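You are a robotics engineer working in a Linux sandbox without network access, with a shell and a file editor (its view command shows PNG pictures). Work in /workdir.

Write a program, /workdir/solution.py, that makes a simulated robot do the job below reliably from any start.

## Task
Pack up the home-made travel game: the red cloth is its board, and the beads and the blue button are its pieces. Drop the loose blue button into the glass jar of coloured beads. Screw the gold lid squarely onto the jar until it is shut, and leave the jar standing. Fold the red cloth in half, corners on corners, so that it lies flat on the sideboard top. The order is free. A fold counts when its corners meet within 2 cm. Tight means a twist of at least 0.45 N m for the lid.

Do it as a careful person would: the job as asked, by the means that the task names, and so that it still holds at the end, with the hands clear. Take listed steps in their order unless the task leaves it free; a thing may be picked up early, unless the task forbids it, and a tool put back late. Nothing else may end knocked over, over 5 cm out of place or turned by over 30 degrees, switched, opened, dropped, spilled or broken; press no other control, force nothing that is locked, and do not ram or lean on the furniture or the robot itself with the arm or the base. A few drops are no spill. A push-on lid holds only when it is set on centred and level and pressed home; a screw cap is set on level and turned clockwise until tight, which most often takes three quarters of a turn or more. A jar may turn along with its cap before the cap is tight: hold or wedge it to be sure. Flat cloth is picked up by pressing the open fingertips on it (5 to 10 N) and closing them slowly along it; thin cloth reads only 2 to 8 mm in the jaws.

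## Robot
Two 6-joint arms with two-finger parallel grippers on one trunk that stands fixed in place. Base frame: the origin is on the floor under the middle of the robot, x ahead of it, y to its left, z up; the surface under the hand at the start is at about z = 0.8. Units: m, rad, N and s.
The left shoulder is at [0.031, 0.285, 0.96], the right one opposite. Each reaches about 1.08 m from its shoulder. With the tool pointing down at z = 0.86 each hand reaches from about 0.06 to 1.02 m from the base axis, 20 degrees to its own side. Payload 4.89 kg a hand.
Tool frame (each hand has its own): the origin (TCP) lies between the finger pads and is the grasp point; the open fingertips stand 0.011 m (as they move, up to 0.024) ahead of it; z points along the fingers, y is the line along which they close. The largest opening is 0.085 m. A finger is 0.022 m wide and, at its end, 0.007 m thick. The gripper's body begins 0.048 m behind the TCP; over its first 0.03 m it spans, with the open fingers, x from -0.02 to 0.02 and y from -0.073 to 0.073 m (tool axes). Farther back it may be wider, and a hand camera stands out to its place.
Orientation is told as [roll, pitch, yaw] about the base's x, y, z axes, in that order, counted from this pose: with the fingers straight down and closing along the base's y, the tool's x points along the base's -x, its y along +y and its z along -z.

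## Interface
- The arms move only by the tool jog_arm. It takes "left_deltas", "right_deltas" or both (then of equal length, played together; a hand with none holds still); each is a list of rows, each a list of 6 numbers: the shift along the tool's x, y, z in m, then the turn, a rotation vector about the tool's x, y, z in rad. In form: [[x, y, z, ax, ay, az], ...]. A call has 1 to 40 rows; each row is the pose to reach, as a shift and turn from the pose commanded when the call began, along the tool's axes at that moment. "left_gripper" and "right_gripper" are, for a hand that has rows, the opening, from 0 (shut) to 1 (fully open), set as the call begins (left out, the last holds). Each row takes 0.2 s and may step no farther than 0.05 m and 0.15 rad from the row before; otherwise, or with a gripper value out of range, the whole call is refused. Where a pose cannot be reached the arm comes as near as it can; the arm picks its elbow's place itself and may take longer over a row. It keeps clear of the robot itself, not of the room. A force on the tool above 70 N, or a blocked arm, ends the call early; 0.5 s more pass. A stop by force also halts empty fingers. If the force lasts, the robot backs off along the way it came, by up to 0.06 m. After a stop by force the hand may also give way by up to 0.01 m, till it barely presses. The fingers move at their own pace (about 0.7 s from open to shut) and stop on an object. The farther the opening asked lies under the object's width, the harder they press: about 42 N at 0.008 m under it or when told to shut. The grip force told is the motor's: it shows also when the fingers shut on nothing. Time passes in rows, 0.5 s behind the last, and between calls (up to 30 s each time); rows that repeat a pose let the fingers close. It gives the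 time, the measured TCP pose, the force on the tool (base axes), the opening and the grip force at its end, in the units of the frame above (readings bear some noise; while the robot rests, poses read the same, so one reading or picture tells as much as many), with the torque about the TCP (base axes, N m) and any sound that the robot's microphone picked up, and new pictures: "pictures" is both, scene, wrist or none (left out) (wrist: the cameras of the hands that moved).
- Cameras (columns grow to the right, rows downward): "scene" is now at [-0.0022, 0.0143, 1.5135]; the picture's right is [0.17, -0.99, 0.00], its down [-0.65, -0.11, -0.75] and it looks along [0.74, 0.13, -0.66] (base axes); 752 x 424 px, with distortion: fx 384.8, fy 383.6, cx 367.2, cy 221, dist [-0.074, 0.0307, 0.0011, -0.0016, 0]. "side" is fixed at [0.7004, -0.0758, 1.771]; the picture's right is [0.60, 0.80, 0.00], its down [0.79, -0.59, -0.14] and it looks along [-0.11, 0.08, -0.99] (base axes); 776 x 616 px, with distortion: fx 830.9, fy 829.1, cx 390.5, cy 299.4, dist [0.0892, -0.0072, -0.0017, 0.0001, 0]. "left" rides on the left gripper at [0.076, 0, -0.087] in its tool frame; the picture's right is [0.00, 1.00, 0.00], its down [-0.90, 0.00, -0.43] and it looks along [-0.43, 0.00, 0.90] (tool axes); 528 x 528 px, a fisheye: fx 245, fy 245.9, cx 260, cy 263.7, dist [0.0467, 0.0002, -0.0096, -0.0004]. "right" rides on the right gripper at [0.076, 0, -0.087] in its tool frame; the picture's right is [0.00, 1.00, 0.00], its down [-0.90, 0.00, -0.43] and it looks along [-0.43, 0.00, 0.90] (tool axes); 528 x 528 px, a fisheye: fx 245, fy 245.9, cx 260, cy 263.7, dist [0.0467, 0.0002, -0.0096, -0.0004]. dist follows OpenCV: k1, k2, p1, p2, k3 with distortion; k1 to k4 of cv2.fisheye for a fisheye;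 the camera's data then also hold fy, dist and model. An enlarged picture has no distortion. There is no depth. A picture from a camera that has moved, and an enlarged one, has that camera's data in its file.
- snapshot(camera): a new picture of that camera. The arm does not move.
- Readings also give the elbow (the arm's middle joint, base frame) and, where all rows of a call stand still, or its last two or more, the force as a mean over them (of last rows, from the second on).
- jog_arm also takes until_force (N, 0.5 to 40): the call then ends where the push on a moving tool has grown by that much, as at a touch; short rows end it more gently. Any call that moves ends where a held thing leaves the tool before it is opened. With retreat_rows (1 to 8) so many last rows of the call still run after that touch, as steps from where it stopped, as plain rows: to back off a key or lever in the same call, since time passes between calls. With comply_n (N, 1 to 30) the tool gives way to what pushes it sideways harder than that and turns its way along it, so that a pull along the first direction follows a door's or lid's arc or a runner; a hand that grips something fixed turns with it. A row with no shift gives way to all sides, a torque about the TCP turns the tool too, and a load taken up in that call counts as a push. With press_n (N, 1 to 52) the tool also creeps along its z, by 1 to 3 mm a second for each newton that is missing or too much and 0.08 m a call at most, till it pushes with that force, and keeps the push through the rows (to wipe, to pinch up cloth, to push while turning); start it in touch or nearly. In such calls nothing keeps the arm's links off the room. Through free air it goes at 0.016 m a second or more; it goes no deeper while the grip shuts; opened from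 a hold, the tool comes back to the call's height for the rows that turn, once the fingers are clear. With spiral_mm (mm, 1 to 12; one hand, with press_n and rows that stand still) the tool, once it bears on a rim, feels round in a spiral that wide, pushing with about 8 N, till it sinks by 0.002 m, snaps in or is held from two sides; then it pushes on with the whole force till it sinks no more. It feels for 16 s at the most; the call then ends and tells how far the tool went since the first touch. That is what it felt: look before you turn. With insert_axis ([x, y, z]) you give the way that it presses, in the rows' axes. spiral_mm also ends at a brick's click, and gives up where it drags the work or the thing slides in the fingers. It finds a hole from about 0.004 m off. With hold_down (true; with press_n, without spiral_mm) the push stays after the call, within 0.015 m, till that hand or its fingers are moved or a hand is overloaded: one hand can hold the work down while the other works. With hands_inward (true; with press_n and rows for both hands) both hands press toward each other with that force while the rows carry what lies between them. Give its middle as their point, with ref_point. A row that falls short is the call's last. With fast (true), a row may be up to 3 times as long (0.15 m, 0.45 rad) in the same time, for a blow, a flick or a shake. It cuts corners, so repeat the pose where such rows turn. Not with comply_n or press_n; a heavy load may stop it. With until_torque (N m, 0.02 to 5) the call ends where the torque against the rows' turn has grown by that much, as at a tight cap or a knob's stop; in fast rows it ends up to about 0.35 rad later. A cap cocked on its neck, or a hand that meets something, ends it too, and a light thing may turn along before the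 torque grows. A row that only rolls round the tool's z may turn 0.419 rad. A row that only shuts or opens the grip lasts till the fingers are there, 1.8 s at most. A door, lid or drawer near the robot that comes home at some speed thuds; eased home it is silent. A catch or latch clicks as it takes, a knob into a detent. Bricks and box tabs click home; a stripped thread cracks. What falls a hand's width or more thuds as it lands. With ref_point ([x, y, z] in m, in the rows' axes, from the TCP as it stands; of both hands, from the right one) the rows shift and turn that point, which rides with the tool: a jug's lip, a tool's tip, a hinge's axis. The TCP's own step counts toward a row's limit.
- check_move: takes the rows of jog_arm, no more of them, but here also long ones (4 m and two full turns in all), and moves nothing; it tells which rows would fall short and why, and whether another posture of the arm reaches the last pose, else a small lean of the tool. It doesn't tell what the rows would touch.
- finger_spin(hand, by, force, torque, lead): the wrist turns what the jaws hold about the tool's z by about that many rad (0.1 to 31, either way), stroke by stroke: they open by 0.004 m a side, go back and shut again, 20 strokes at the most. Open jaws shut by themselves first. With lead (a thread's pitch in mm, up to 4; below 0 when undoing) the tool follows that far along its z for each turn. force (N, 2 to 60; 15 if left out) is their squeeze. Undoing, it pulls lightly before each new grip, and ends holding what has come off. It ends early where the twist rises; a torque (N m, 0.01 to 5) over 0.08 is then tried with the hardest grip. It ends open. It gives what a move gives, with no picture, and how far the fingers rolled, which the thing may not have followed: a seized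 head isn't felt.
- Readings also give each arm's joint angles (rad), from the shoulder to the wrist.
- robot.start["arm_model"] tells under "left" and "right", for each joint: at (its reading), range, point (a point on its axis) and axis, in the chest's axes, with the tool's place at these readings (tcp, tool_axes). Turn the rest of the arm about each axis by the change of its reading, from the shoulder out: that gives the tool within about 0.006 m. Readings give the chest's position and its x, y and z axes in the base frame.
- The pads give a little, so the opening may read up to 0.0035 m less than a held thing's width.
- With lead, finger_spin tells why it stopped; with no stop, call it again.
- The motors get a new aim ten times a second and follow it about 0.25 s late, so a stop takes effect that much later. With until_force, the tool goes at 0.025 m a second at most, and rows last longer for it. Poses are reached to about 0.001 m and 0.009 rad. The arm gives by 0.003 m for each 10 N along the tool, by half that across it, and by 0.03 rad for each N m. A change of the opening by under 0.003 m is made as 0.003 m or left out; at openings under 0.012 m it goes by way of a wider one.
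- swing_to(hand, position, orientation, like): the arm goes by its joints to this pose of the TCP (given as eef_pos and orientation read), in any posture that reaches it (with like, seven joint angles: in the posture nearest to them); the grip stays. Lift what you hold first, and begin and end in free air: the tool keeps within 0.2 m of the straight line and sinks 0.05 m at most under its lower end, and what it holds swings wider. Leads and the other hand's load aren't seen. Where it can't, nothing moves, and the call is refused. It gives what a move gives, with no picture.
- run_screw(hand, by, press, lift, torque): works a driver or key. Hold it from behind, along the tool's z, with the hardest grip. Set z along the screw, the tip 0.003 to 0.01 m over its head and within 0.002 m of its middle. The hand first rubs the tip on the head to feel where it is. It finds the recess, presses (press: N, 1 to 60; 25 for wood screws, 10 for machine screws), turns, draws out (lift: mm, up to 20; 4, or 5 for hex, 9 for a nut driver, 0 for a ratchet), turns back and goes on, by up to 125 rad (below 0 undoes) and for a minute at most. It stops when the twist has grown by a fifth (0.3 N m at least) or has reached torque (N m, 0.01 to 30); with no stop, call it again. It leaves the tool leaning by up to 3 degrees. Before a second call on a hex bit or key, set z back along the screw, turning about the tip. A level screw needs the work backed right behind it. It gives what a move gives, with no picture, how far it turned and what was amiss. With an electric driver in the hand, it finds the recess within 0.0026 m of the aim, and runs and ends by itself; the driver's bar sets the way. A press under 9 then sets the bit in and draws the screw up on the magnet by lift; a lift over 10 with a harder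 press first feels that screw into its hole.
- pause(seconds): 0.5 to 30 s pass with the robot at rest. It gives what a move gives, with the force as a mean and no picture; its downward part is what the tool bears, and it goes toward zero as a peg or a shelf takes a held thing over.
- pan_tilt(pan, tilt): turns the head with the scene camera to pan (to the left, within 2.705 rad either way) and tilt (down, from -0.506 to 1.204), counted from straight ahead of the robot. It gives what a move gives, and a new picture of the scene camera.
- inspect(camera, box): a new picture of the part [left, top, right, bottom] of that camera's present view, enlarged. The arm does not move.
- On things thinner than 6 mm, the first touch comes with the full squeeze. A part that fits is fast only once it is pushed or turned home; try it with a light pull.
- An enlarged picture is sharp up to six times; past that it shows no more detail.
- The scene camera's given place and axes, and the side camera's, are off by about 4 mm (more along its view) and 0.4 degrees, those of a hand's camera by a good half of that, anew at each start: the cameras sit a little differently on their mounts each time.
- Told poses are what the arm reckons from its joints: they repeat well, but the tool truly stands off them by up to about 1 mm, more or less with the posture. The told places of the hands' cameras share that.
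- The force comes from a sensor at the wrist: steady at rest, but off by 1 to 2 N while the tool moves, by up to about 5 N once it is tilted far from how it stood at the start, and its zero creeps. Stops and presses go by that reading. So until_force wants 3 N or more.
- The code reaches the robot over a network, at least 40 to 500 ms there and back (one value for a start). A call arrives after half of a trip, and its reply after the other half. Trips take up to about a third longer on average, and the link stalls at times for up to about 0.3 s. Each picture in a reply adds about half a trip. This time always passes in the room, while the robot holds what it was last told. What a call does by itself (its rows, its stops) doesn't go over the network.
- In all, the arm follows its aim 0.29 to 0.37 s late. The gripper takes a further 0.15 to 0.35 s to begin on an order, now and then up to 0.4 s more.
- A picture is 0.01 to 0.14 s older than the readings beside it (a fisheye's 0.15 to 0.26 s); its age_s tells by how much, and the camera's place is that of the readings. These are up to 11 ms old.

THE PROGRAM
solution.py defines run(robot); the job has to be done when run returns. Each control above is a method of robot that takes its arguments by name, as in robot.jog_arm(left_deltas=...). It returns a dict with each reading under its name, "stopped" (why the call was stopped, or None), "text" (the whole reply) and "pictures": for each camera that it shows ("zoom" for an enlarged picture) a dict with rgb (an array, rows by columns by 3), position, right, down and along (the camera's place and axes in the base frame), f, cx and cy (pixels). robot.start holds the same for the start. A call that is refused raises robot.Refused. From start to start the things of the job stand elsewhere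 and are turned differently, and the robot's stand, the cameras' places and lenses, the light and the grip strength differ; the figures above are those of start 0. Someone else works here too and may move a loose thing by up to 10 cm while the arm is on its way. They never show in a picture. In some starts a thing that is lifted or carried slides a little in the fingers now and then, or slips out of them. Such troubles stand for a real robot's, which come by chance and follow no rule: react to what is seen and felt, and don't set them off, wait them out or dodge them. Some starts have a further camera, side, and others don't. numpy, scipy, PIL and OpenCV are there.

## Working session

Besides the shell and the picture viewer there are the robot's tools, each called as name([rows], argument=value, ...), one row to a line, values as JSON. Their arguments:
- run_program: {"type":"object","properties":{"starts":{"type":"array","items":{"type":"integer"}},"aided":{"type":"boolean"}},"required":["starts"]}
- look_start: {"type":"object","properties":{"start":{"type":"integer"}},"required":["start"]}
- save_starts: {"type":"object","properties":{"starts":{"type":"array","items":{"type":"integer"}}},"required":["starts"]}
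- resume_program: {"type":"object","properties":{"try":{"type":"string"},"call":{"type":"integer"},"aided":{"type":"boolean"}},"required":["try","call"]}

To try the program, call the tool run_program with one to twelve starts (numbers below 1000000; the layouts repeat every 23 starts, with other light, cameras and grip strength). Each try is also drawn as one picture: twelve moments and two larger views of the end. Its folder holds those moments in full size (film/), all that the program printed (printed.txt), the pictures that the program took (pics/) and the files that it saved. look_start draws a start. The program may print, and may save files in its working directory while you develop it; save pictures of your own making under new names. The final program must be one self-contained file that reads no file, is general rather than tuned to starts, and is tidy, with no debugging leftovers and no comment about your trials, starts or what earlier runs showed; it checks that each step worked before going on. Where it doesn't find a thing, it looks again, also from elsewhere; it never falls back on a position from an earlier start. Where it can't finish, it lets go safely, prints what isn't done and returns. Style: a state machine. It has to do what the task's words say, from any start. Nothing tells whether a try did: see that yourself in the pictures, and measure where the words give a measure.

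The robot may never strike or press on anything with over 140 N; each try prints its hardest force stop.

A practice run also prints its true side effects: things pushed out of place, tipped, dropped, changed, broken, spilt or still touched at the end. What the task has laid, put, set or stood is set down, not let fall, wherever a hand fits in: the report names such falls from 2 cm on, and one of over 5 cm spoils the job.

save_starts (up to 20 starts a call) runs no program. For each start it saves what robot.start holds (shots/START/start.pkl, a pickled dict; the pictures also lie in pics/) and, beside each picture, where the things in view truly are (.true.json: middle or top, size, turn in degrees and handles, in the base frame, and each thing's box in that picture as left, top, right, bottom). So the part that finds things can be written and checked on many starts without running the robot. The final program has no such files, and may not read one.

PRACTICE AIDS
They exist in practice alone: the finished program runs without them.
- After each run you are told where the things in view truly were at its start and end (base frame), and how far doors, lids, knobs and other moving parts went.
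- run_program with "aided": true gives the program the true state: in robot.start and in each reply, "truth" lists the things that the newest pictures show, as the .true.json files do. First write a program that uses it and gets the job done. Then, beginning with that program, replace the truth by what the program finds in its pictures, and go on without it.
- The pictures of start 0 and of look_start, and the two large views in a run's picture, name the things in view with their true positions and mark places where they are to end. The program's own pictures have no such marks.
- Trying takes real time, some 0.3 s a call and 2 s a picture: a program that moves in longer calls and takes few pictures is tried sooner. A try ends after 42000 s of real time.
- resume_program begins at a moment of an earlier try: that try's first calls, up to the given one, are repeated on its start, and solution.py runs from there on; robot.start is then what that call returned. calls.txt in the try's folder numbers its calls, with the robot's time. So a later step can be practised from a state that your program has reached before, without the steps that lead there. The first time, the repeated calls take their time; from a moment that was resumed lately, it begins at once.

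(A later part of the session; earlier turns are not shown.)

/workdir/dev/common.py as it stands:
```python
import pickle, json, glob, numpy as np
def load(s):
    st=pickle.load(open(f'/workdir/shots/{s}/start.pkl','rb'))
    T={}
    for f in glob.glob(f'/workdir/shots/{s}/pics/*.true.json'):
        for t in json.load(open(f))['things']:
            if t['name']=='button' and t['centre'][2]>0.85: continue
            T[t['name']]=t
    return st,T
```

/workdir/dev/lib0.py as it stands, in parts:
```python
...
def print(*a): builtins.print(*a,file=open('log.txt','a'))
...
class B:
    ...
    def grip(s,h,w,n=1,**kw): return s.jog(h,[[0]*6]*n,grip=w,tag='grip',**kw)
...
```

View /workdir/dev/m.png

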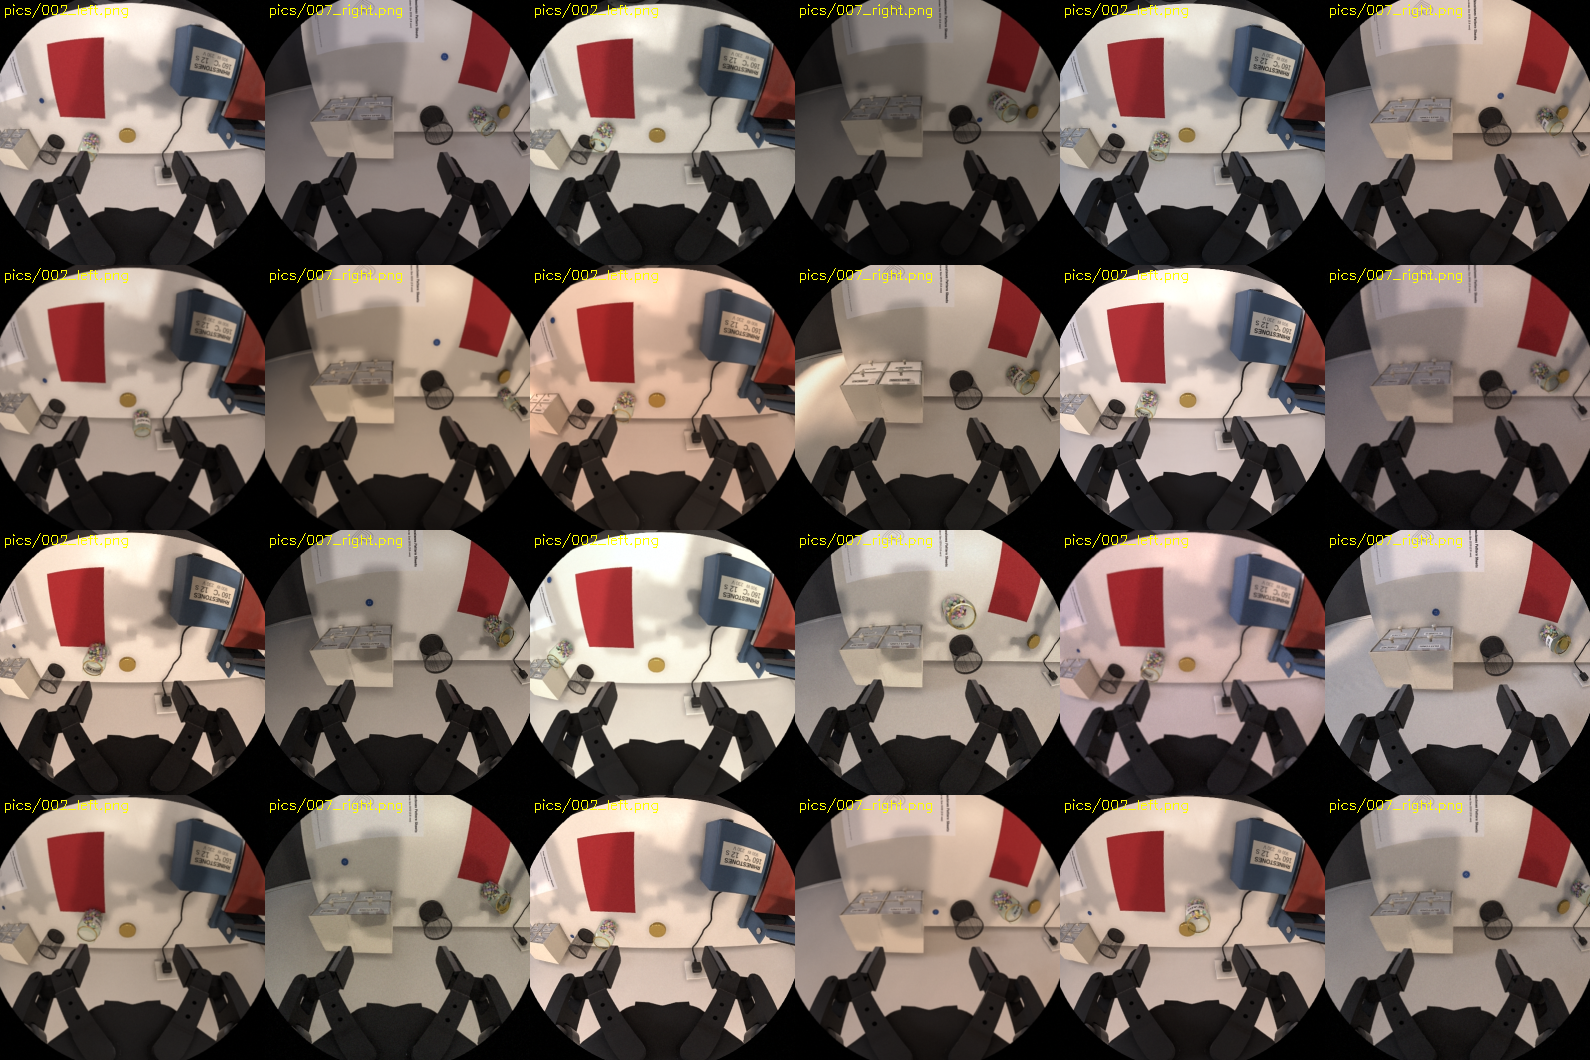

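```bash
cd /workdir; mkdir -p src; cat > dev/p1.py <<'EOF'
import numpy as np, cv2, pickle, time, sys
from scipy.spatial.transform import Rotation
from scipy import ndimage
np.set_printoptions(precision=4,suppress=True,linewidth=170)
TABLE=0.8
DOWN=np.diag([-1.,1,-1])
def tip_reach(w): return float(np.interp(w,[0.022,0.04,0.06,0.085],[0.0238,0.0221,0.0187,0.011]))
class View:
    def __init__(s,pic,hand=None):
        s.pic=pic; s.eye=np.array(pic['position']); s.axes=np.array([pic['right'],pic['down'],pic['along']]); s.hand=hand
        rgb=pic['rgb'].astype(np.float32); grey=rgb.mean(2)
        lit=rgb[(grey>np.percentile(grey,70))]
        un=lit[lit.max(1)<250]
        s.white=np.median(un if len(un)>500 else lit,0)
        r,g,b=cv2.split(rgb/s.white); tot=r+g+b+0.15
        s.maps={'gold':(np.minimum(r,g)-b)/tot,'red':(r-np.maximum(g,b))/tot,'blue':(b-r)/tot,'light':np.log(tot/3.15)}
    def project(s,P):
        d=(np.asarray(P)-s.eye).astype(np.float32); x,y,z=np.moveaxis(d@s.axes.T.astype(np.float32),-1,0); c=s.pic; k=c.get('dist'); k=np.zeros(5) if k is None else k
        r=np.hypot(x,y)+1e-9; th=np.arctan2(r,z)
        if c.get('model')=='fisheye':
            t2=th*th; sc=th*(1+t2*(k[0]+t2*(k[1]+t2*(k[2]+t2*k[3]))))/r; u,v=x*sc,y*sc; ok=th<1.06
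        else:
            z=np.maximum(z,1e-3); a,b=x/z,y/z;r2=np.minimum(a*a+b*b,4);q=1+r2*(k[0]+r2*(k[1]+r2*k[4]))
            u=a*q+2*k[2]*a*b+k[3]*(r2+2*a*a);v=b*q+k[2]*(r2+2*b*b)+2*k[3]*a*b; ok=th<1.0
        u=u*c['f']+c['cx']; v=v*c.get('fy',c['f'])+c['cy']; H,W=c['rgb'].shape[:2]
        ok=ok&(u>1)&(v>1)&(u<W-2)&(v<H-2)
        if s.hand is not None:
            R,w=s.hand; tx,ty,tz=np.moveaxis(d@R.astype(np.float32),-1,0); tx=np.maximum(-tx,1e-6)
            zf=tz/tx*0.062-0.087
            ok&=(zf>tip_reach(w)+0.006)|((np.abs(ty)/tx*0.09<w/2-0.005)&(zf>-0.03))
        return u.astype(np.float32),v.astype(np.float32),ok
    def sample(s,name,P):
        u,v,ok=s.project(P)
        return cv2.remap(s.maps[name],u,v,cv2.INTER_LINEAR),ok
def grid(lo,hi,step,z):
    x,y=np.meshgrid(np.arange(lo[0],hi[0],step),np.arange(lo[1],hi[1],step),indexing='ij')
    return np.stack([x,y,np.full_like(x,z)],-1)
def views_of(o):
    return {h:View(p,(Rotation.from_euler('xyz',o[h+'_orientation']).as_matrix()@DOWN,o[h+'_width']) if h in('left','right') else None) for h,p in o['pictures'].items()}
def survey(s):
    d=pickle.load(open(f'/workdir/runs/012_start{s}/survey.pkl','rb'))
    return [views_of(o) for o in d['o']],d['T']
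STARTS=[2,3,4,5,7,8,9,11,15,16,17,18]
def stereo(views,lo,hi):
    step=0.0025; zs=np.arange(0,0.2,0.005); S=[]
    blur=lambda a,s:cv2.GaussianBlur(a,(0,0),s)
    for z in zs:
        P=grid(lo,hi,step,TABLE+z); A=[];seen=True
        for v in views:
            a,ok=v.sample('light',P); A.append(blur(a,0.7)-blur(a,2.0)); seen=seen&ok
        E=[blur(a*a,2.0)+0.008**2 for a in A]
        sc=np.min([blur(A[i]*A[i-1],2.0)/np.sqrt(E[i]*E[i-1]) for i in range(len(A))],0)
        S.append(sc*cv2.erode(seen.astype(np.uint8),np.ones((5,5))))
    return np.array(S),zs
if __name__=='__main__':
    ims=[]
    for s in STARTS:
        V,T=survey(s); c=np.array(T['red patch']['centre'][:2]); t=time.time()
        lo,hi=c+[-0.2,-0.55],c+[0.38,0.55]
        S=np.maximum(*[stereo([v[h] for v in V],lo,hi)[0] for h in('left','right')])
        z=S.argmax(0)*0.005; m=S.max(0)>0.6
        im=cv2.applyColorMap((z/0.16*255).clip(0,255).astype(np.uint8),cv2.COLORMAP_JET)*m[...,None]
        ims.append(cv2.resize(im[::-1,::-1][:232,:440],None,fx=1.2,fy=1.2,interpolation=cv2.INTER_NEAREST))
    print(time.time()-t)
    cv2.imwrite('/workdir/dev/m.png',np.vstack([np.hstack(ims[i:i+3]) for i in range(0,12,3)]))
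EOF
python dev/p1.py
```

```text
1.3030321598052979
```

View /workdir/dev/m.png

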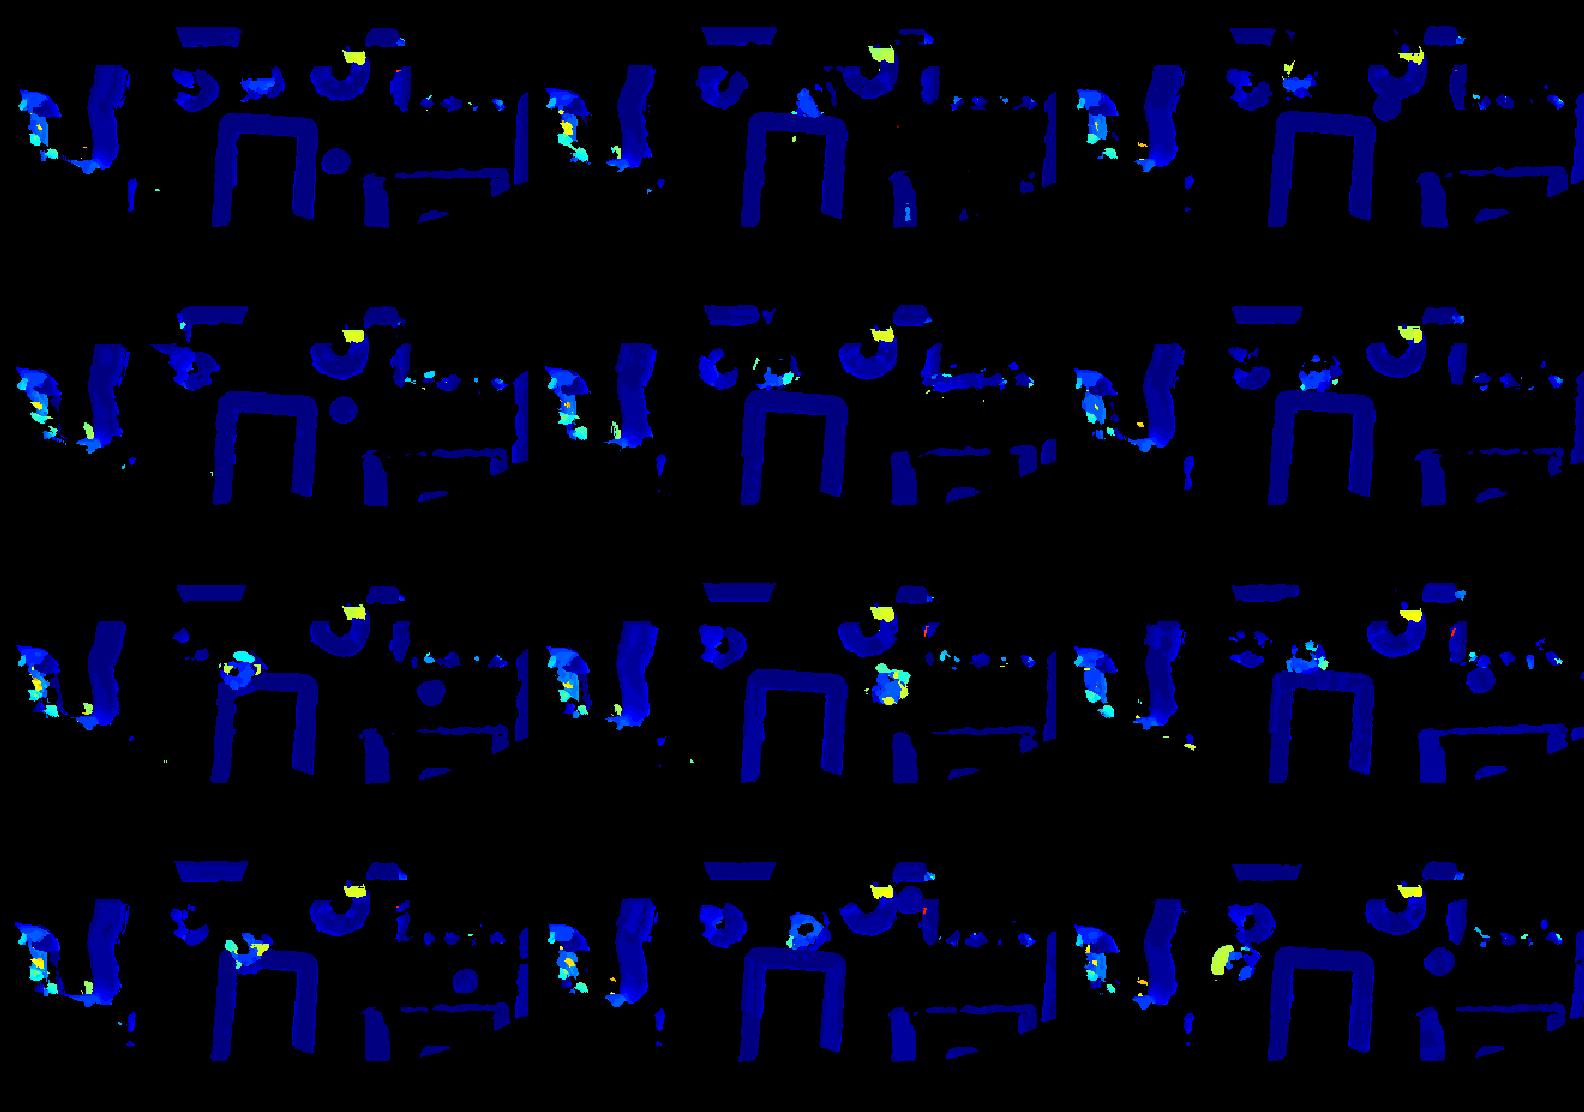

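```bash
cd /workdir; cat > dev/p2.py <<'EOF'
from p1 import *
from collections import namedtuple
Round=namedtuple('Round','name colour radius top side contrast')
RING=Round('bead jar','gold',0.0295,0.092,0,0.03)
LID=Round('lid','gold',0.0305,0.015,0.015,0.10)
BUTTON=Round('button','blue',0.011,0.004,0.004,0.18)
POT=Round('pen pot','dark',0.039,0.097,0,0.12)
def votes(views,k,lo,hi,step=0.002):
    pad=int((k.radius+0.008)/step)+1; tot=0;n=0
    for v in views:
        v.maps['dark']=-v.maps['light']
        P=grid(lo-pad*step,hi+pad*step,step,TABLE+k.top)
        top,ok=v.sample(k.colour,P); foot=v.sample(k.colour,P-[0,0,k.side])[0]; out=np.minimum(top,foot)
        def at(a,r,t):
            i,j=pad+round(r*np.cos(t)/step),pad+round(r*np.sin(t)/step)
            return a[i:i+a.shape[0]-2*pad,j:j+a.shape[1]-2*pad]
        wt=1/np.sum((at(P,0,0)-v.eye)**2,-1).astype(np.float32)**2
        for t in np.arange(24)*np.pi/12:
            if k.side: c=at(top,k.radius-0.005,t)-at(out,k.radius+0.005,t)
            else: c=at(top,k.radius,t)-np.maximum(at(top,k.radius-0.007,t),at(top,k.radius+0.007,t))
            w=at(ok,k.radius,t)*wt
            tot=tot+np.clip(c/k.contrast,0,1)*w; n=n+w
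    return tot/np.maximum(n,24/0.5**4),at(P,0,0)
def box_votes(views,size,lo,hi,step=0.0025):
    nx,ny=round(size[0]/2/step),round(size[1]/2/step); tot=0
    for z in (0,size[2]):
        P=grid(lo-np.array([nx,ny])*step,hi+np.array([nx,ny])*step,step,TABLE+z)
        G=np.zeros((2,)+P.shape[:2],np.float32); n=0
        for v in views:
            a,ok=v.sample('light',P); a=cv2.GaussianBlur(a,(0,0),0.8); gx,gy=np.gradient(a); n=n+ok
            for i,g in enumerate((cv2.blur(gx,(13,1)),cv2.blur(gy,(1,13)))):
                g=np.abs(g); g=g/(g+0.02); G[i]+=(g-cv2.blur(g,(1,11) if i==0 else (11,1)))*ok
        G/=np.maximum(n,3)
        ex,ey=cv2.blur(G[0],(2*ny,1))[:,ny:-ny],cv2.blur(G[1],(1,2*nx))[nx:-nx]
        tot=tot+ex[:-2*nx]+(ex[2*nx:] if z else 0)+ey[:,:-2*ny]+ey[:,2*ny:]
    return tot/7,P[nx:-nx,ny:-ny]
def peak(S,P,t):
    i=np.unravel_index(S.argmax(),S.shape); far=np.linalg.norm(P[...,:2]-P[i][:2],axis=-1)>0.03
    return f"{S[i]:.2f}/{S[far].max():.2f} ({(P[i][0]-t[0])*1e3:4.0f},{(P[i][1]-t[1])*1e3:4.0f})"
if __name__=='__main__':
    for s in STARTS:
        V,T=survey(s); c=np.array(T['red patch']['centre'][:2]); t=time.time(); vs=[x for v in V for x in v.values()]
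        lo,hi=c+[-0.2,-0.55],c+[0.36,0.3]
        print(s,*[k.name+' '+peak(*votes(vs,k,lo,hi),T[k.name]['centre']) for k in (RING,LID,BUTTON,POT)],'box',peak(*box_votes(vs,(0.13,0.206,0.129),lo,hi),T['trimmings box']['centre']),round(time.time()-t,1))
EOF
cd dev; python p2.py
```

```text
2 bead jar 0.95/0.22 (  -1,  -2) lid 1.00/0.36 (  -4,  -4) button 1.00/0.43 (  -3,  -1) pen pot 0.85/0.32 (  -4,   0) box 0.20/0.10 (  -2,  -0) 0.9
3 bead jar 0.87/0.26 (   1,  -4) lid 0.98/0.34 (  -2,  -6) button 0.78/0.48 (  -3,  -5) pen pot 0.54/0.27 (  -4,  -2) box 0.15/0.11 (  -5,  -0) 0.7
4 bead jar 0.91/0.31 (  -1,  -4) lid 1.00/0.40 (  -2,  -6) button 0.98/0.39 (   0,  -2) pen pot 0.71/0.30 (   0,  -4) box 0.18/0.11 (   3,  -3) 0.7
5 bead jar 0.87/0.20 (  -2,  -1) lid 1.00/0.32 (  -6,  -2) button 0.96/0.42 (  -4,   2) pen pot 0.84/0.30 (  -6,   2) box 0.19/0.09 (  -2,   2) 0.7
7 bead jar 0.81/0.38 (  -1,  -4) lid 0.99/0.32 (  -2,  -2) button 0.72/0.41 (  -2,  -1) pen pot 0.80/0.34 (  -2,   0) box 0.14/0.09 (  -2,  -0) 0.8
8 bead jar 0.87/0.24 (  -1,  -2) lid 0.98/0.37 (  -4,  -4) button 0.91/0.40 (  -3,  -2) pen pot 0.58/0.35 (  -6,  -2) box 0.17/0.11 (  -2,  -0) 1.0
9 bead jar 0.82/0.27 (   0,  -1) lid 0.99/0.38 (  -5,  -2) button 0.99/0.51 (  -2,   1) pen pot 0.66/0.32 (  -7,  -2) box 0.20/0.12 (  -4,   2) 1.0
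11 bead jar 0.85/0.32 (  -3,  -3) lid 1.00/0.34 (  -6,  -4) button 0.74/0.42 (  -5,  -2) pen pot 0.81/0.30 (  -6,  -2) box 0.18/0.11 (  -5,  -0) 0.8
15 bead jar 0.77/0.32 (  -1,  -2) lid 0.96/0.40 (  -4,  -2) button 0.97/0.47 (  -2,  -1) pen pot 0.80/0.32 (  -2,   0) box 0.15/0.10 (   3,  -3) 0.9
16 bead jar 0.89/0.30 (  -2,  -1) lid 0.97/0.35 (  -2,   0) button 0.98/0.55 (  -5,  -1) pen pot 0.82/0.47 (  -4,  -2) box 0.18/0.10 (  -2,  -3) 0.7
17 bead jar 0.76/0.20 (  -3,   0) lid 1.00/0.38 (  -2,   0) button 0.98/0.41 (  -4,   2) pen pot 0.86/0.33 (  -4,   2) box 0.19/0.10 (  -5,  -0) 0.7
18 bead jar 0.82/0.21 (  -5,  -1) lid 0.98/0.40 (  -6,  -2) button 1.00/0.42 (  -4,   0) pen pot 0.73/0.37 (  -4,   0) box 0.19/0.10 (  -2,  -0) 0.7
```

```bash
cd /workdir/dev; cat > p3.py <<'EOF'
from p2 import *
V,T=survey(2); c=np.array(T['red patch']['centre'][:2])
ims=[]
def wire(lo,hi):
    E=[]
    import itertools
    C=[np.array(x) for x in itertools.product(*zip(lo,hi))]
    for a in C:
        for b in C:
            if (a!=b).sum()==1: E.append(np.linspace(a,b,25))
    return np.vstack(E)
sh=np.r_[c-[0.62,-0.02],0]
pl=np.vstack([np.linspace([0.735,y,0.91],[0.545,y,1.18],30) for y in (0.42,0.72)]+[np.linspace([0.545,0.42,1.18],[0.545,0.72,1.18],30)])
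W=np.vstack([wire([0.47,0.25,0.8],[0.65,0.39,0.885]),pl])+sh
from common import load
st,_=load(2)
for v in (V[0]['left'],V[1]['left'],View(st['pictures']['left']),View(st['pictures']['side']),View(st['pictures']['scene'])):
    im=cv2.resize(v.pic['rgb'][...,::-1],None,fx=2,fy=2); u,w,ok=v.project(W)
    for a,b in zip(u[ok],w[ok]): cv2.circle(im,(int(a*2+1),int(b*2+1)),1,(0,255,0),-1)
    u,w,_=v.project(np.array([[0.58,0.36,0.88]])+sh); x=int(np.clip(u[0]*2-250,0,im.shape[1]-500)); y=int(np.clip(w[0]*2-280,0,im.shape[0]-500))
    ims.append(im[y:y+500,x:x+500])
ims.append(ims[0]*0)
cv2.imwrite('m.png',np.vstack([np.hstack(ims[:3]),np.hstack(ims[3:])]))
EOF
python p3.py
```

```text
(no output)
```

View /workdir/dev/m.png

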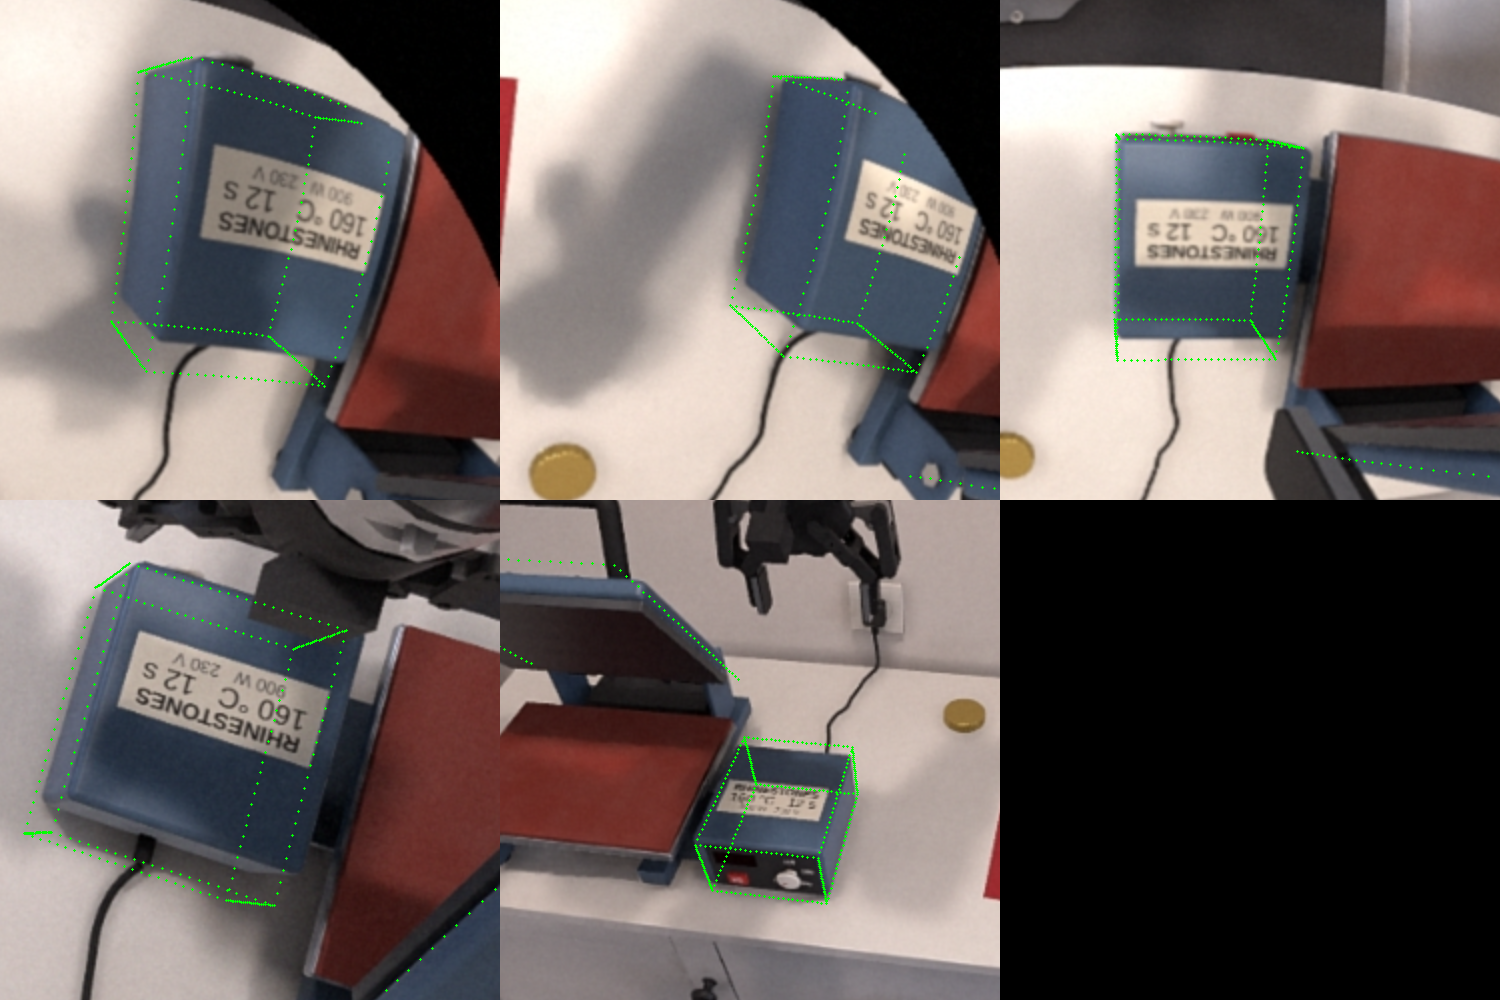

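```bash
cd /workdir/dev; cat > p4.py <<'EOF'
from p2 import *
from common import load
def box_votes(views,size,colour,soft,lo,hi,step=0.0025):
    nx,ny=round(size[0]/2/step),round(size[1]/2/step); tot=0
    for z in (0,size[2]):
        P=grid(lo-np.array([nx,ny])*step,hi+np.array([nx,ny])*step,step,TABLE+z)
        G=np.zeros((2,)+P.shape[:2],np.float32); n=0
        for v in views:
            a,ok=v.sample(colour,P); a=cv2.GaussianBlur(a,(0,0),0.8); gx,gy=np.gradient(a); w=ok/np.sum((P-v.eye)**2,-1)**2; n=n+w
            for i,g in enumerate((cv2.blur(gx,(13,1)),cv2.blur(gy,(1,13)))):
                g=np.abs(g); g=g/(g+soft); G[i]+=(g-cv2.blur(g,(1,11) if i==0 else (11,1)))*w
        G/=np.maximum(n,50)
        ex,ey=cv2.blur(G[0],(2*ny,1))[:,ny:-ny],cv2.blur(G[1],(1,2*nx))[nx:-nx]
        f=lambda e:np.sqrt(np.maximum(e,0))
        tot=tot+f(ex[:-2*nx])+(f(ex[2*nx:]) if z else 0)+f(ey[:,:-2*ny])+f(ey[:,2*ny:])
    return tot/7,P[nx:-nx,ny:-ny]
def back_edge(views,c):
    P=grid(c+[0.15,-0.25],c+[0.5,0.3],0.0025,TABLE); tot=0;n=0
    for v in views:
        a,ok=v.sample('light',P); g=np.abs(cv2.blur(np.gradient(a,axis=0),(13,1))); g=g/(g+0.02)
        tot=tot+(g-cv2.blur(g,(1,11)))*ok; n=n+ok
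    pr=np.median(tot/np.maximum(n,3),1); i=pr.argmax()
    return P[i,0,0],pr[i],pr[np.abs(np.arange(len(pr))-i)>6].max()
def refine(v,k,xy,top=None):
    top=TABLE+k.top; t=np.arange(60)*np.pi/30; N=np.c_[np.cos(t),np.sin(t)]; xy=np.array(xy[:2],float); bias=0
    for span in (0.008,0.006,0.005):
        s=np.linspace(-span,span,41)
        z=np.where(N@(v.eye[:2]-xy)>k.radius,top-k.side,top)
        P=np.dstack([xy+N[:,None]*(k.radius+s)[None,:,None],z[:,None]+0*s])
        a,ok=v.sample(k.colour,P); inner,outer=a[:,:4].mean(1),a[:,-4:].mean(1)
        if k.side: w=-np.gradient(a,axis=1); good=inner-outer>k.contrast*0.6
        else: w=a-np.maximum(inner,outer)[:,None]; good=w.max(1)>k.contrast*0.6
        w=np.maximum(w-0.3*w.max(1,keepdims=True),0)+1e-9; off=w@s/w.sum(1); good&=ok.all(1); A=np.c_[N,np.ones(60)]; W=good*1.
        for tol in (0.004,0.002,0.001,0.001):
            x=np.linalg.solve(A.T@(A*W[:,None])+np.diag([.1,.1,3]),A.T@(W*off)); res=off-A@x; W=good/(1+(res/tol)**2)**2
        xy+=x[:2]
    return xy,x[2],(good&(np.abs(res)<0.0012)).mean()
if __name__=='__main__':
    for s in STARTS:
        V,T=survey(s); c=np.array(T['red patch']['centre'][:2]); vs=[x for v in V for x in v.values()]
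        st,_=load(s); v0=views_of(st); vs2=vs+[v0['left'],v0['right']]
        lo,hi=c+[-0.2,-0.55],c+[0.36,0.5]
        print(s,'box',peak(*box_votes(vs2,(0.13,0.206,0.129),'light',0.02,lo,hi),T['trimmings box']['centre']),'ctl',peak(*box_votes(vs2,(0.16,0.14,0.085),'blue',0.04,lo,hi),c+[-0.07,0.34]),'edge',np.round(back_edge(vs2,c)-np.array([c[0]+0.304,0,0]),3))
        for k in (RING,LID,BUTTON):
            t=np.array(T[k.name]['centre'][:2]); out=[]
            for v in vs[0::2]+vs[1::2]:
                xy,b,q=refine(v,k,t+[-0.003,-0.002]); out.append('%4.1f %4.1f %2d'%(*((xy-t)*1e3),min(99,q*100)) if q>0.4 else ' '*12)
            if s in (2,3,9,17): print('    ',k.name[:4].ljust(4),' |'.join(out))
EOF
python p4.py
```

```text
2 box 0.45/0.33 (  -2,  -0) ctl 0.32/0.24 (   0,   5) edge [0.001 0.363 0.063]
     bead              |             |-2.5 -0.0 99 |-2.4 -0.2 98 |             |-0.5 -2.0 99 |-0.9 -1.7 99 |-0.9 -2.2 99
     lid  -3.8 -1.0 99 |-3.8 -0.9 98 |-2.9 -0.5 99 |-2.8 -0.4 99 |-0.4 -1.8 99 |-1.5 -1.7 99 |-0.6 -1.4 99 |-1.1 -1.5 99
     butt -2.3  0.3 99 |-2.4  0.1 99 |-1.8 -0.0 99 |-1.8 -0.1 99 |-1.3 -2.7 99 |-1.8 -1.7 99 |-1.7 -1.5 99 |-2.0 -1.8 99
3 box 0.39/0.32 (  -5,  -0) ctl 0.28/0.26 (   3,  -3) edge [0.003 0.38  0.054]
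     bead              |             |-0.1 -6.9 98 |-0.2 -4.3 93 |             | 0.3 -3.2 55 | 0.8 -2.9 93 | 0.9 -2.5 85
     lid  -2.9 -8.4 99 |-1.5 -9.1 68 | 0.0 -9.3 98 | 0.3 -6.9 99 |-0.5 -3.8 99 |-0.6 -4.3 99 | 0.6 -4.3 95 | 0.8 -3.6 99
     butt -5.3 -4.7 91 |             |-1.6 -5.8 99 |-1.5 -3.7 99 |             |             |             |            
4 box 0.45/0.30 (   3,  -3) ctl 0.28/0.25 (   3,   2) edge [0.003 0.358 0.056]
5 box 0.44/0.29 (  -2,   2) ctl 0.26/0.24 (   0,  -0) edge [0.001 0.347 0.062]
7 box 0.40/0.36 (  -2,   2) ctl 0.28/0.25 (  -2,   5) edge [0.003 0.372 0.054]
8 box 0.42/0.28 (  -2,  -0) ctl 0.31/0.25 (  -2,   2) edge [0.001 0.361 0.049]
9 box 0.46/0.31 (  -4,  -0) ctl 0.25/0.24 (   0,   2) edge [-0.002  0.402  0.083]
     bead -4.7 -2.6 45 |             |-3.9 -4.0 60 |-3.6 -2.9 98 |-1.3 -0.1 70 |-1.7 -0.5 98 |-0.0 -0.4 93 | 0.1 -0.0 91
     lid  -6.0 -3.7 93 |-6.4 -4.9 76 |-5.7 -5.1 56 |-5.0 -3.5 85 |-3.0 -0.9 99 |-3.1 -1.6 99 |-1.3 -1.5 95 |-1.2 -0.6 99
     butt -3.4  0.8 99 |-3.6 -0.6 99 |-2.7 -0.3 99 |-2.4  0.6 99 |-1.2  1.2 98 |-1.8  1.9 99 |-0.7  0.8 99 |-0.5  0.2 78
11 box 0.44/0.28 (  -5,  -0) ctl 0.25/0.24 (  -2,   2) edge [0.001 0.395 0.054]
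15 box 0.38/0.29 (   3,  -0) ctl 0.31/0.24 (  -2,  -0) edge [0.003 0.317 0.063]
16 box 0.44/0.31 (  -2,  -0) ctl 0.25/0.24 (  -2,   7) edge [0.001 0.373 0.055]
17 box 0.42/0.30 (  -5,  -0) ctl 0.30/0.24 (   0,   5) edge [0.001 0.384 0.065]
     bead              |             |-1.9  4.6 99 |-2.5  3.2 96 |             |-2.2 -2.8 51 |-2.2 -1.9 91 |-2.5 -1.6 85
     lid  -1.6  3.8 99 |-1.3  4.5 99 |-2.1  5.4 99 |-2.6  4.3 99 |-2.1 -2.7 98 |-1.7 -2.8 98 |-1.0 -1.8 98 |-1.7 -1.6 98
     butt -2.7  0.3 99 |-2.7  1.0 96 |-3.2  1.7 99 |-3.7  1.0 99 |-2.3 -4.1 50 |-1.9 -4.4 45 |-3.8 -2.0 99 |-3.9 -1.2 99
18 box 0.44/0.30 (  -2,  -0) ctl 0.27/0.24 (  -5,   5) edge [0.001 0.225 0.071]
```

```bash
cd /workdir/dev; cat > p5.py <<'EOF'
from p4 import *
R={k:[] for k in('cloth','pad','ctl','lid','btn','table')}
for s in range(32):
    st,T=load(s); c=np.array(T['red patch']['centre']); vs=list(views_of(st).values())
    if s in STARTS: vs+=[x for v in survey(s)[0] for x in v.values()]
    for v in vs:
        for k,P in (('cloth',grid(c[:2]-[.1,.06],c[:2]+[.1,.06],.01,.8)),('pad',grid(c[:2]+[-.14,.46],c[:2]+[-.08,.6],.01,.885)),('ctl',grid(c[:2]+[-.14,.29],c[:2]+[-.11,.39],.01,.885)),('lid',grid(c[:2]+[.19,.14],c[:2]+[.21,.16],.004,.815)),('table',grid(c[:2]+[-.15,.11],c[:2]+[.05,.2],.01,.8))):
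            a=[v.sample(n,P) for n in('red','gold','blue','light')]
            if a[0][1].all(): R[k].append([np.median(x[0]) for x in a])
for k,x in R.items():
    if x: print(k,len(x)); print(np.percentile(x,[3,15,50,85,97],axis=0).T.round(2))
for f in ('b5','b6','b7'):
    d=pickle.load(open(f'../runs/008_start1/{f}.pkl','rb')); v=View(d['pic']); 
    if f=='b7': v=View(d['pic'])
    j=np.array(d['T']['bead jar']['centre']); a,_=v.sample('blue',grid(j[:2]-.03,j[:2]+.03,.001,.855)); print(f,[(a>t).sum() for t in(.15,.2,.25,.3,.35,.4)],d['T']['button']['centre'])
d=pickle.load(open(f'../runs/003_start0/e_jar.pkl','rb')); v=View(d['pic']); j=np.array(d['T']['bead jar']['centre']); a,_=v.sample('blue',grid(j[:2]-.03,j[:2]+.03,.001,.855)); print([(a>t).sum() for t in(.15,.2,.25,.3,.35,.4)])
EOF
python p5.py
```

```text
cloth 142
[[ 0.35  0.35  0.36  0.37  0.38]
 [-0.03 -0.02 -0.02 -0.02 -0.01]
 [-0.38 -0.37 -0.36 -0.35 -0.35]
 [-1.08 -0.99 -0.86 -0.75 -0.7 ]]
pad 69
[[ 0.24  0.25  0.25  0.26  0.27]
 [ 0.02  0.02  0.03  0.03  0.03]
 [-0.3  -0.29 -0.28 -0.27 -0.26]
 [-0.98 -0.94 -0.86 -0.74 -0.64]]
ctl 120
[[-0.15 -0.14 -0.13 -0.12 -0.1 ]
 [-0.15 -0.14 -0.13 -0.12 -0.1 ]
 [ 0.1   0.12  0.13  0.14  0.15]
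 [-1.12 -0.93 -0.79 -0.61 -0.39]]
lid 183
[[ 0.05  0.05  0.06  0.07  0.07]
 [ 0.15  0.15  0.16  0.16  0.17]
 [-0.23 -0.22 -0.22 -0.21 -0.2 ]
 [-0.69 -0.6  -0.49 -0.42 -0.36]]
table 138
[[-0.02 -0.01 -0.    0.    0.  ]
 [-0.02 -0.01 -0.    0.    0.01]
 [-0.01 -0.01  0.    0.01  0.02]
 [-0.38 -0.14 -0.04  0.03  0.11]]
b5 [np.int64(97), np.int64(83), np.int64(12), np.int64(0), np.int64(0), np.int64(0)] [0.579, 0.159, 0.839]
b6 [np.int64(251), np.int64(232), np.int64(191), np.int64(14), np.int64(0), np.int64(0)] [0.579, 0.159, 0.839]
b7 [np.int64(260), np.int64(246), np.int64(228), np.int64(28), np.int64(4), np.int64(0)] [0.579, 0.159, 0.839]
[np.int64(0), np.int64(0), np.int64(0), np.int64(0), np.int64(0), np.int64(0)]
```

Create /workdir/src/a_body.py:
```python
"""Pack up the travel game: button into the jar, lid screwed shut, cloth folded in half.

The jar is carried to a free spot beside the cloth, where one hand can hold it while the
other screws the lid on and where it is out of the way of the fold. Then it goes back.
Everything is found with the hands' cameras. Lengths are in m, angles in rad.
"""
from itertools import product
from typing import NamedTuple

import cv2
import numpy as np
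from scipy.spatial.transform import Rotation

TABLE = 0.8
CRUISE = 1.0            # a TCP this high passes over all loose things
UP = np.array([0.0, 0.0, 1.0])
FINGERS_DOWN = np.diag([-1.0, 1.0, -1.0])
SIDE = {"left": 1, "right": -1}
HOLDER, TURNER = "right", "left"
WIDE = 0.085            # the largest opening


class Setback(Exception):
    """A step did not have the result that it should have."""


# ---------------------------------------------------------------- the things

class Round(NamedTuple):
    """How a round thing looks: a disc with a side, or a thin ring (side 0)."""
    colour: str
    contrast: float
    radius: float
    top: float
    side: float


class Grip(NamedTuple):
    """How a thing is gripped from above, and the room that it takes."""
    opening: float      # before the grip
    widths: tuple       # what the jaws read when they hold it
    height: float       # of the grip's middle over the table
    tips: float         # of the fingertips over the table
    pitches: tuple      # leans of the tool that will do, the best one first
    radius: float
    top: float


LOOKS = {
    "jar": Round("gold", 0.03, 0.0295, 0.092, 0.0),
    "lid": Round("gold", 0.10, 0.0305, 0.015, 0.015),
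    "button": Round("blue", 0.18, 0.011, 0.004, 0.004),
    "pen pot": Round("dark", 0.12, 0.039, 0.097, 0.0),
}
SHUT_JAR = LOOKS["lid"]._replace(top=0.112, side=0.02)
GRIPS = {
    "jar": Grip(WIDE, (0.051, 0.064), 0.104, 0.093, (0.2, 0.35, 0.0, 0.5, 0.65), 0.036, 0.112),
    "lid": Grip(WIDE, (0.058, 0.064), 0.009, 0.003, (0.0, 0.15, 0.3, 0.45), 0.0305, 0.015),
    "button": Grip(0.036, (0.018, 0.024), 0.002, 0.001, (0.0, 0.12, -0.12, 0.24), 0.011, 0.004),
}
DRAWER_BOX = (0.13, 0.206, 0.129)
CONTROL_BOX = (0.16, 0.14, 0.085)
CLOTH_AREA = 0.25 * 0.17


# ---------------------------------------------------------------- poses and room

def rotation(vector):
    return cv2.Rodrigues(np.asarray(vector, float))[0]


def unit(vector):
    return vector / (np.linalg.norm(vector) + 1e-12)


def heading(angle):
    return np.array([np.cos(angle), np.sin(angle)])


def wrapped(angle):
    return (angle + np.pi) % (2 * np.pi) - np.pi


def over(xy, height):
    return np.array([xy[0], xy[1], TABLE + height])


def shoulder(hand):
    return np.array([0.06, 0.42 * SIDE[hand], 0.96])


def bearing(hand, place):
    """The twist of the tool over a place that leaves the wrist the most play either way."""
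    x, y = place[:2] - shoulder(hand)[:2]
    return np.arctan2(y, x) + 0.2 * SIDE[hand]


def tip_reach(opening):
    """How far the fingertips stand ahead of the TCP."""
    return np.interp(opening, [0.022, 0.04, 0.06, 0.085], [0.0238, 0.0221, 0.0187, 0.011])


class Pose(NamedTuple):
    """A tool pose: fingers down, twisted about the vertical, then leant by a rotation vector."""
    tcp: np.ndarray
    twist: float
    lean: np.ndarray = np.zeros(3)

    @property
    def axes(self):
        return rotation(self.lean) @ rotation(self.twist * UP) @ FINGERS_DOWN

    def pitched(self, pitch, toward):
        return self._replace(lean=pitch * np.array([np.sin(toward), -np.cos(toward), 0.0]))

    def shifted(self, xy):
        return self._replace(tcp=self.tcp + [xy[0], xy[1], 0.0])

    def raised(self, height):
        return self._replace(tcp=self.tcp + height * UP)

    def backed(self, distance):
        return self._replace(tcp=self.tcp - distance * self.axes[:, 2])

    def overhead(self):
        """Drawn back along the fingers as far as the cruising height."""
        rise = max(0.0, CRUISE - self.tcp[2])
        back = self.backed(rise)
        return back.raised(self.tcp[2] + rise - back.tcp[2])

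    def toward(self, other, share):
        return Pose(*(a + (b - a) * share for a, b in zip(self, other)))


def grip_pose(grip, xy, twist, pitch):
    """The pose in which the shut fingers hold a thing that stands at xy."""
    beyond = (grip.height - grip.tips - 0.011 * abs(np.sin(pitch))) / np.cos(pitch)
    pose = Pose(over(xy, grip.height), twist).pitched(pitch, twist)
    return pose.backed(tip_reach(np.mean(grip.widths)) - beyond)


def holding_pose(xy):
    """The pose that holds the jar from the side, with the camera on top and the wrist raised."""
    pitch = np.radians(76)
    x, y = xy - shoulder(HOLDER)[:2]
    toward = np.arctan2(y, x) + np.arccos(min(1, (0.127 + 0.2423 * np.sin(pitch)) / np.hypot(x, y)))
    return Pose(over(xy - 0.008 * heading(toward), 0.036), toward - np.pi).pitched(pitch, toward)


def hand_outline(opening):
    """Points on the hand's surface, in the tool frame."""
    half, tip = opening / 2, tip_reach(opening)
    links = 0.068 + 0.007 * (opening / WIDE) ** 2
    parts = [((-0.011, 0.011), (half, half + 0.007), (tip - 0.007, tip)),
             ((-0.011, 0.011), (half, half + 0.014), (tip - 0.04, tip - 0.007)),
             ((-0.018, 0.018), (half, half + 0.033), (tip - 0.06, tip - 0.043)),
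             ((-0.02, 0.02), (0.0, links), (-0.09, -0.05)),
             ((-0.038, 0.038), (0.0, 0.03), (-0.15, -0.08)),
             ((-0.053, -0.038), (0.0, 0.015), (-0.123, -0.086)),
             ((0.05, 0.098), (0.0, 0.013), (-0.119, -0.085))]
    points = np.vstack([list(product(*(np.linspace(a, b, int((b - a) / 0.015) + 2) for a, b in part)))
                        for part in parts])
    return np.vstack([points, points * [1, -1, 1]])


def arm_line(hand, pose):
    """Points along the middle of the forearm and the wrist; None if the pose is out of reach."""
    upper, fore, side, base = 0.425, 0.392, SIDE[hand], shoulder(hand)
    along = pose.axes[:, 2]
    wrist = pose.tcp - 0.2423 * along
    x, y, _ = wrist - base
    ahead = np.r_[heading(np.arctan2(y, x) + side * np.arcsin(0.127 / max(np.hypot(x, y), 0.13))), 0]
    inward = side * np.cross(ahead, UP)
    knuckle = wrist - 0.1 * unit(side * np.cross(inward, along))
    cuff = knuckle - 0.127 * inward
    span = np.linalg.norm(cuff - base)
    if not 0.2 < span < upper + fore - 0.01 or abs(pose.twist - bearing(hand, wrist)) > 2.8:
        return None
    rise = (np.arcsin((cuff[2] - base[2]) / span)
            + np.arccos((upper ** 2 + span ** 2 - fore ** 2) / (2 * upper * span)))
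    elbow = base + upper * (np.cos(rise) * ahead + np.sin(rise) * UP)
    return np.vstack([np.linspace(elbow, cuff, 12), knuckle, wrist])


class Solid(NamedTuple):
    """Something that stands on the table: a rectangle, grown by a radius, up to a height."""
    xy: np.ndarray
    half: tuple
    radius: float
    top: float


def gap(points, solids):
    """The least distance between some points and some solids."""
    least = 1.0
    for solid in solids:
        aside = np.hypot(*np.maximum(abs(points[:, :2] - solid.xy) - solid.half, 0).T) - solid.radius
        above = points[:, 2] - TABLE - solid.top
        least = min(least, np.hypot(np.maximum(aside, 0), np.maximum(above, 0)).min())
    return least


def room(hand, poses, outline, solids):
    """The least clearance of hand and arm in some poses; 0 or less if they touch or can't reach."""
    least = 1.0
    for pose in poses:
        arm = arm_line(hand, pose)
        if arm is None or least <= 0:
            return -1.0
        least = min(least, gap(arm, solids) - 0.055, gap(pose.tcp + outline @ pose.axes.T, solids))
    return least


def way_in(pose):
    """Poses on the way down to a pose from the cruising height."""
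    return [pose.toward(pose.overhead(), share) for share in (0, 0.15, 0.3, 0.6, 1)]


def standing_outline(grip, xy):
    """Points on the surface of a thing that stands at xy."""
    return np.array([over(xy + grip.radius * heading(angle), height)
                     for angle in np.arange(16) * np.pi / 8 for height in (0, grip.top)])
```

```text
New file created successfully at /workdir/src/a_body.py
```

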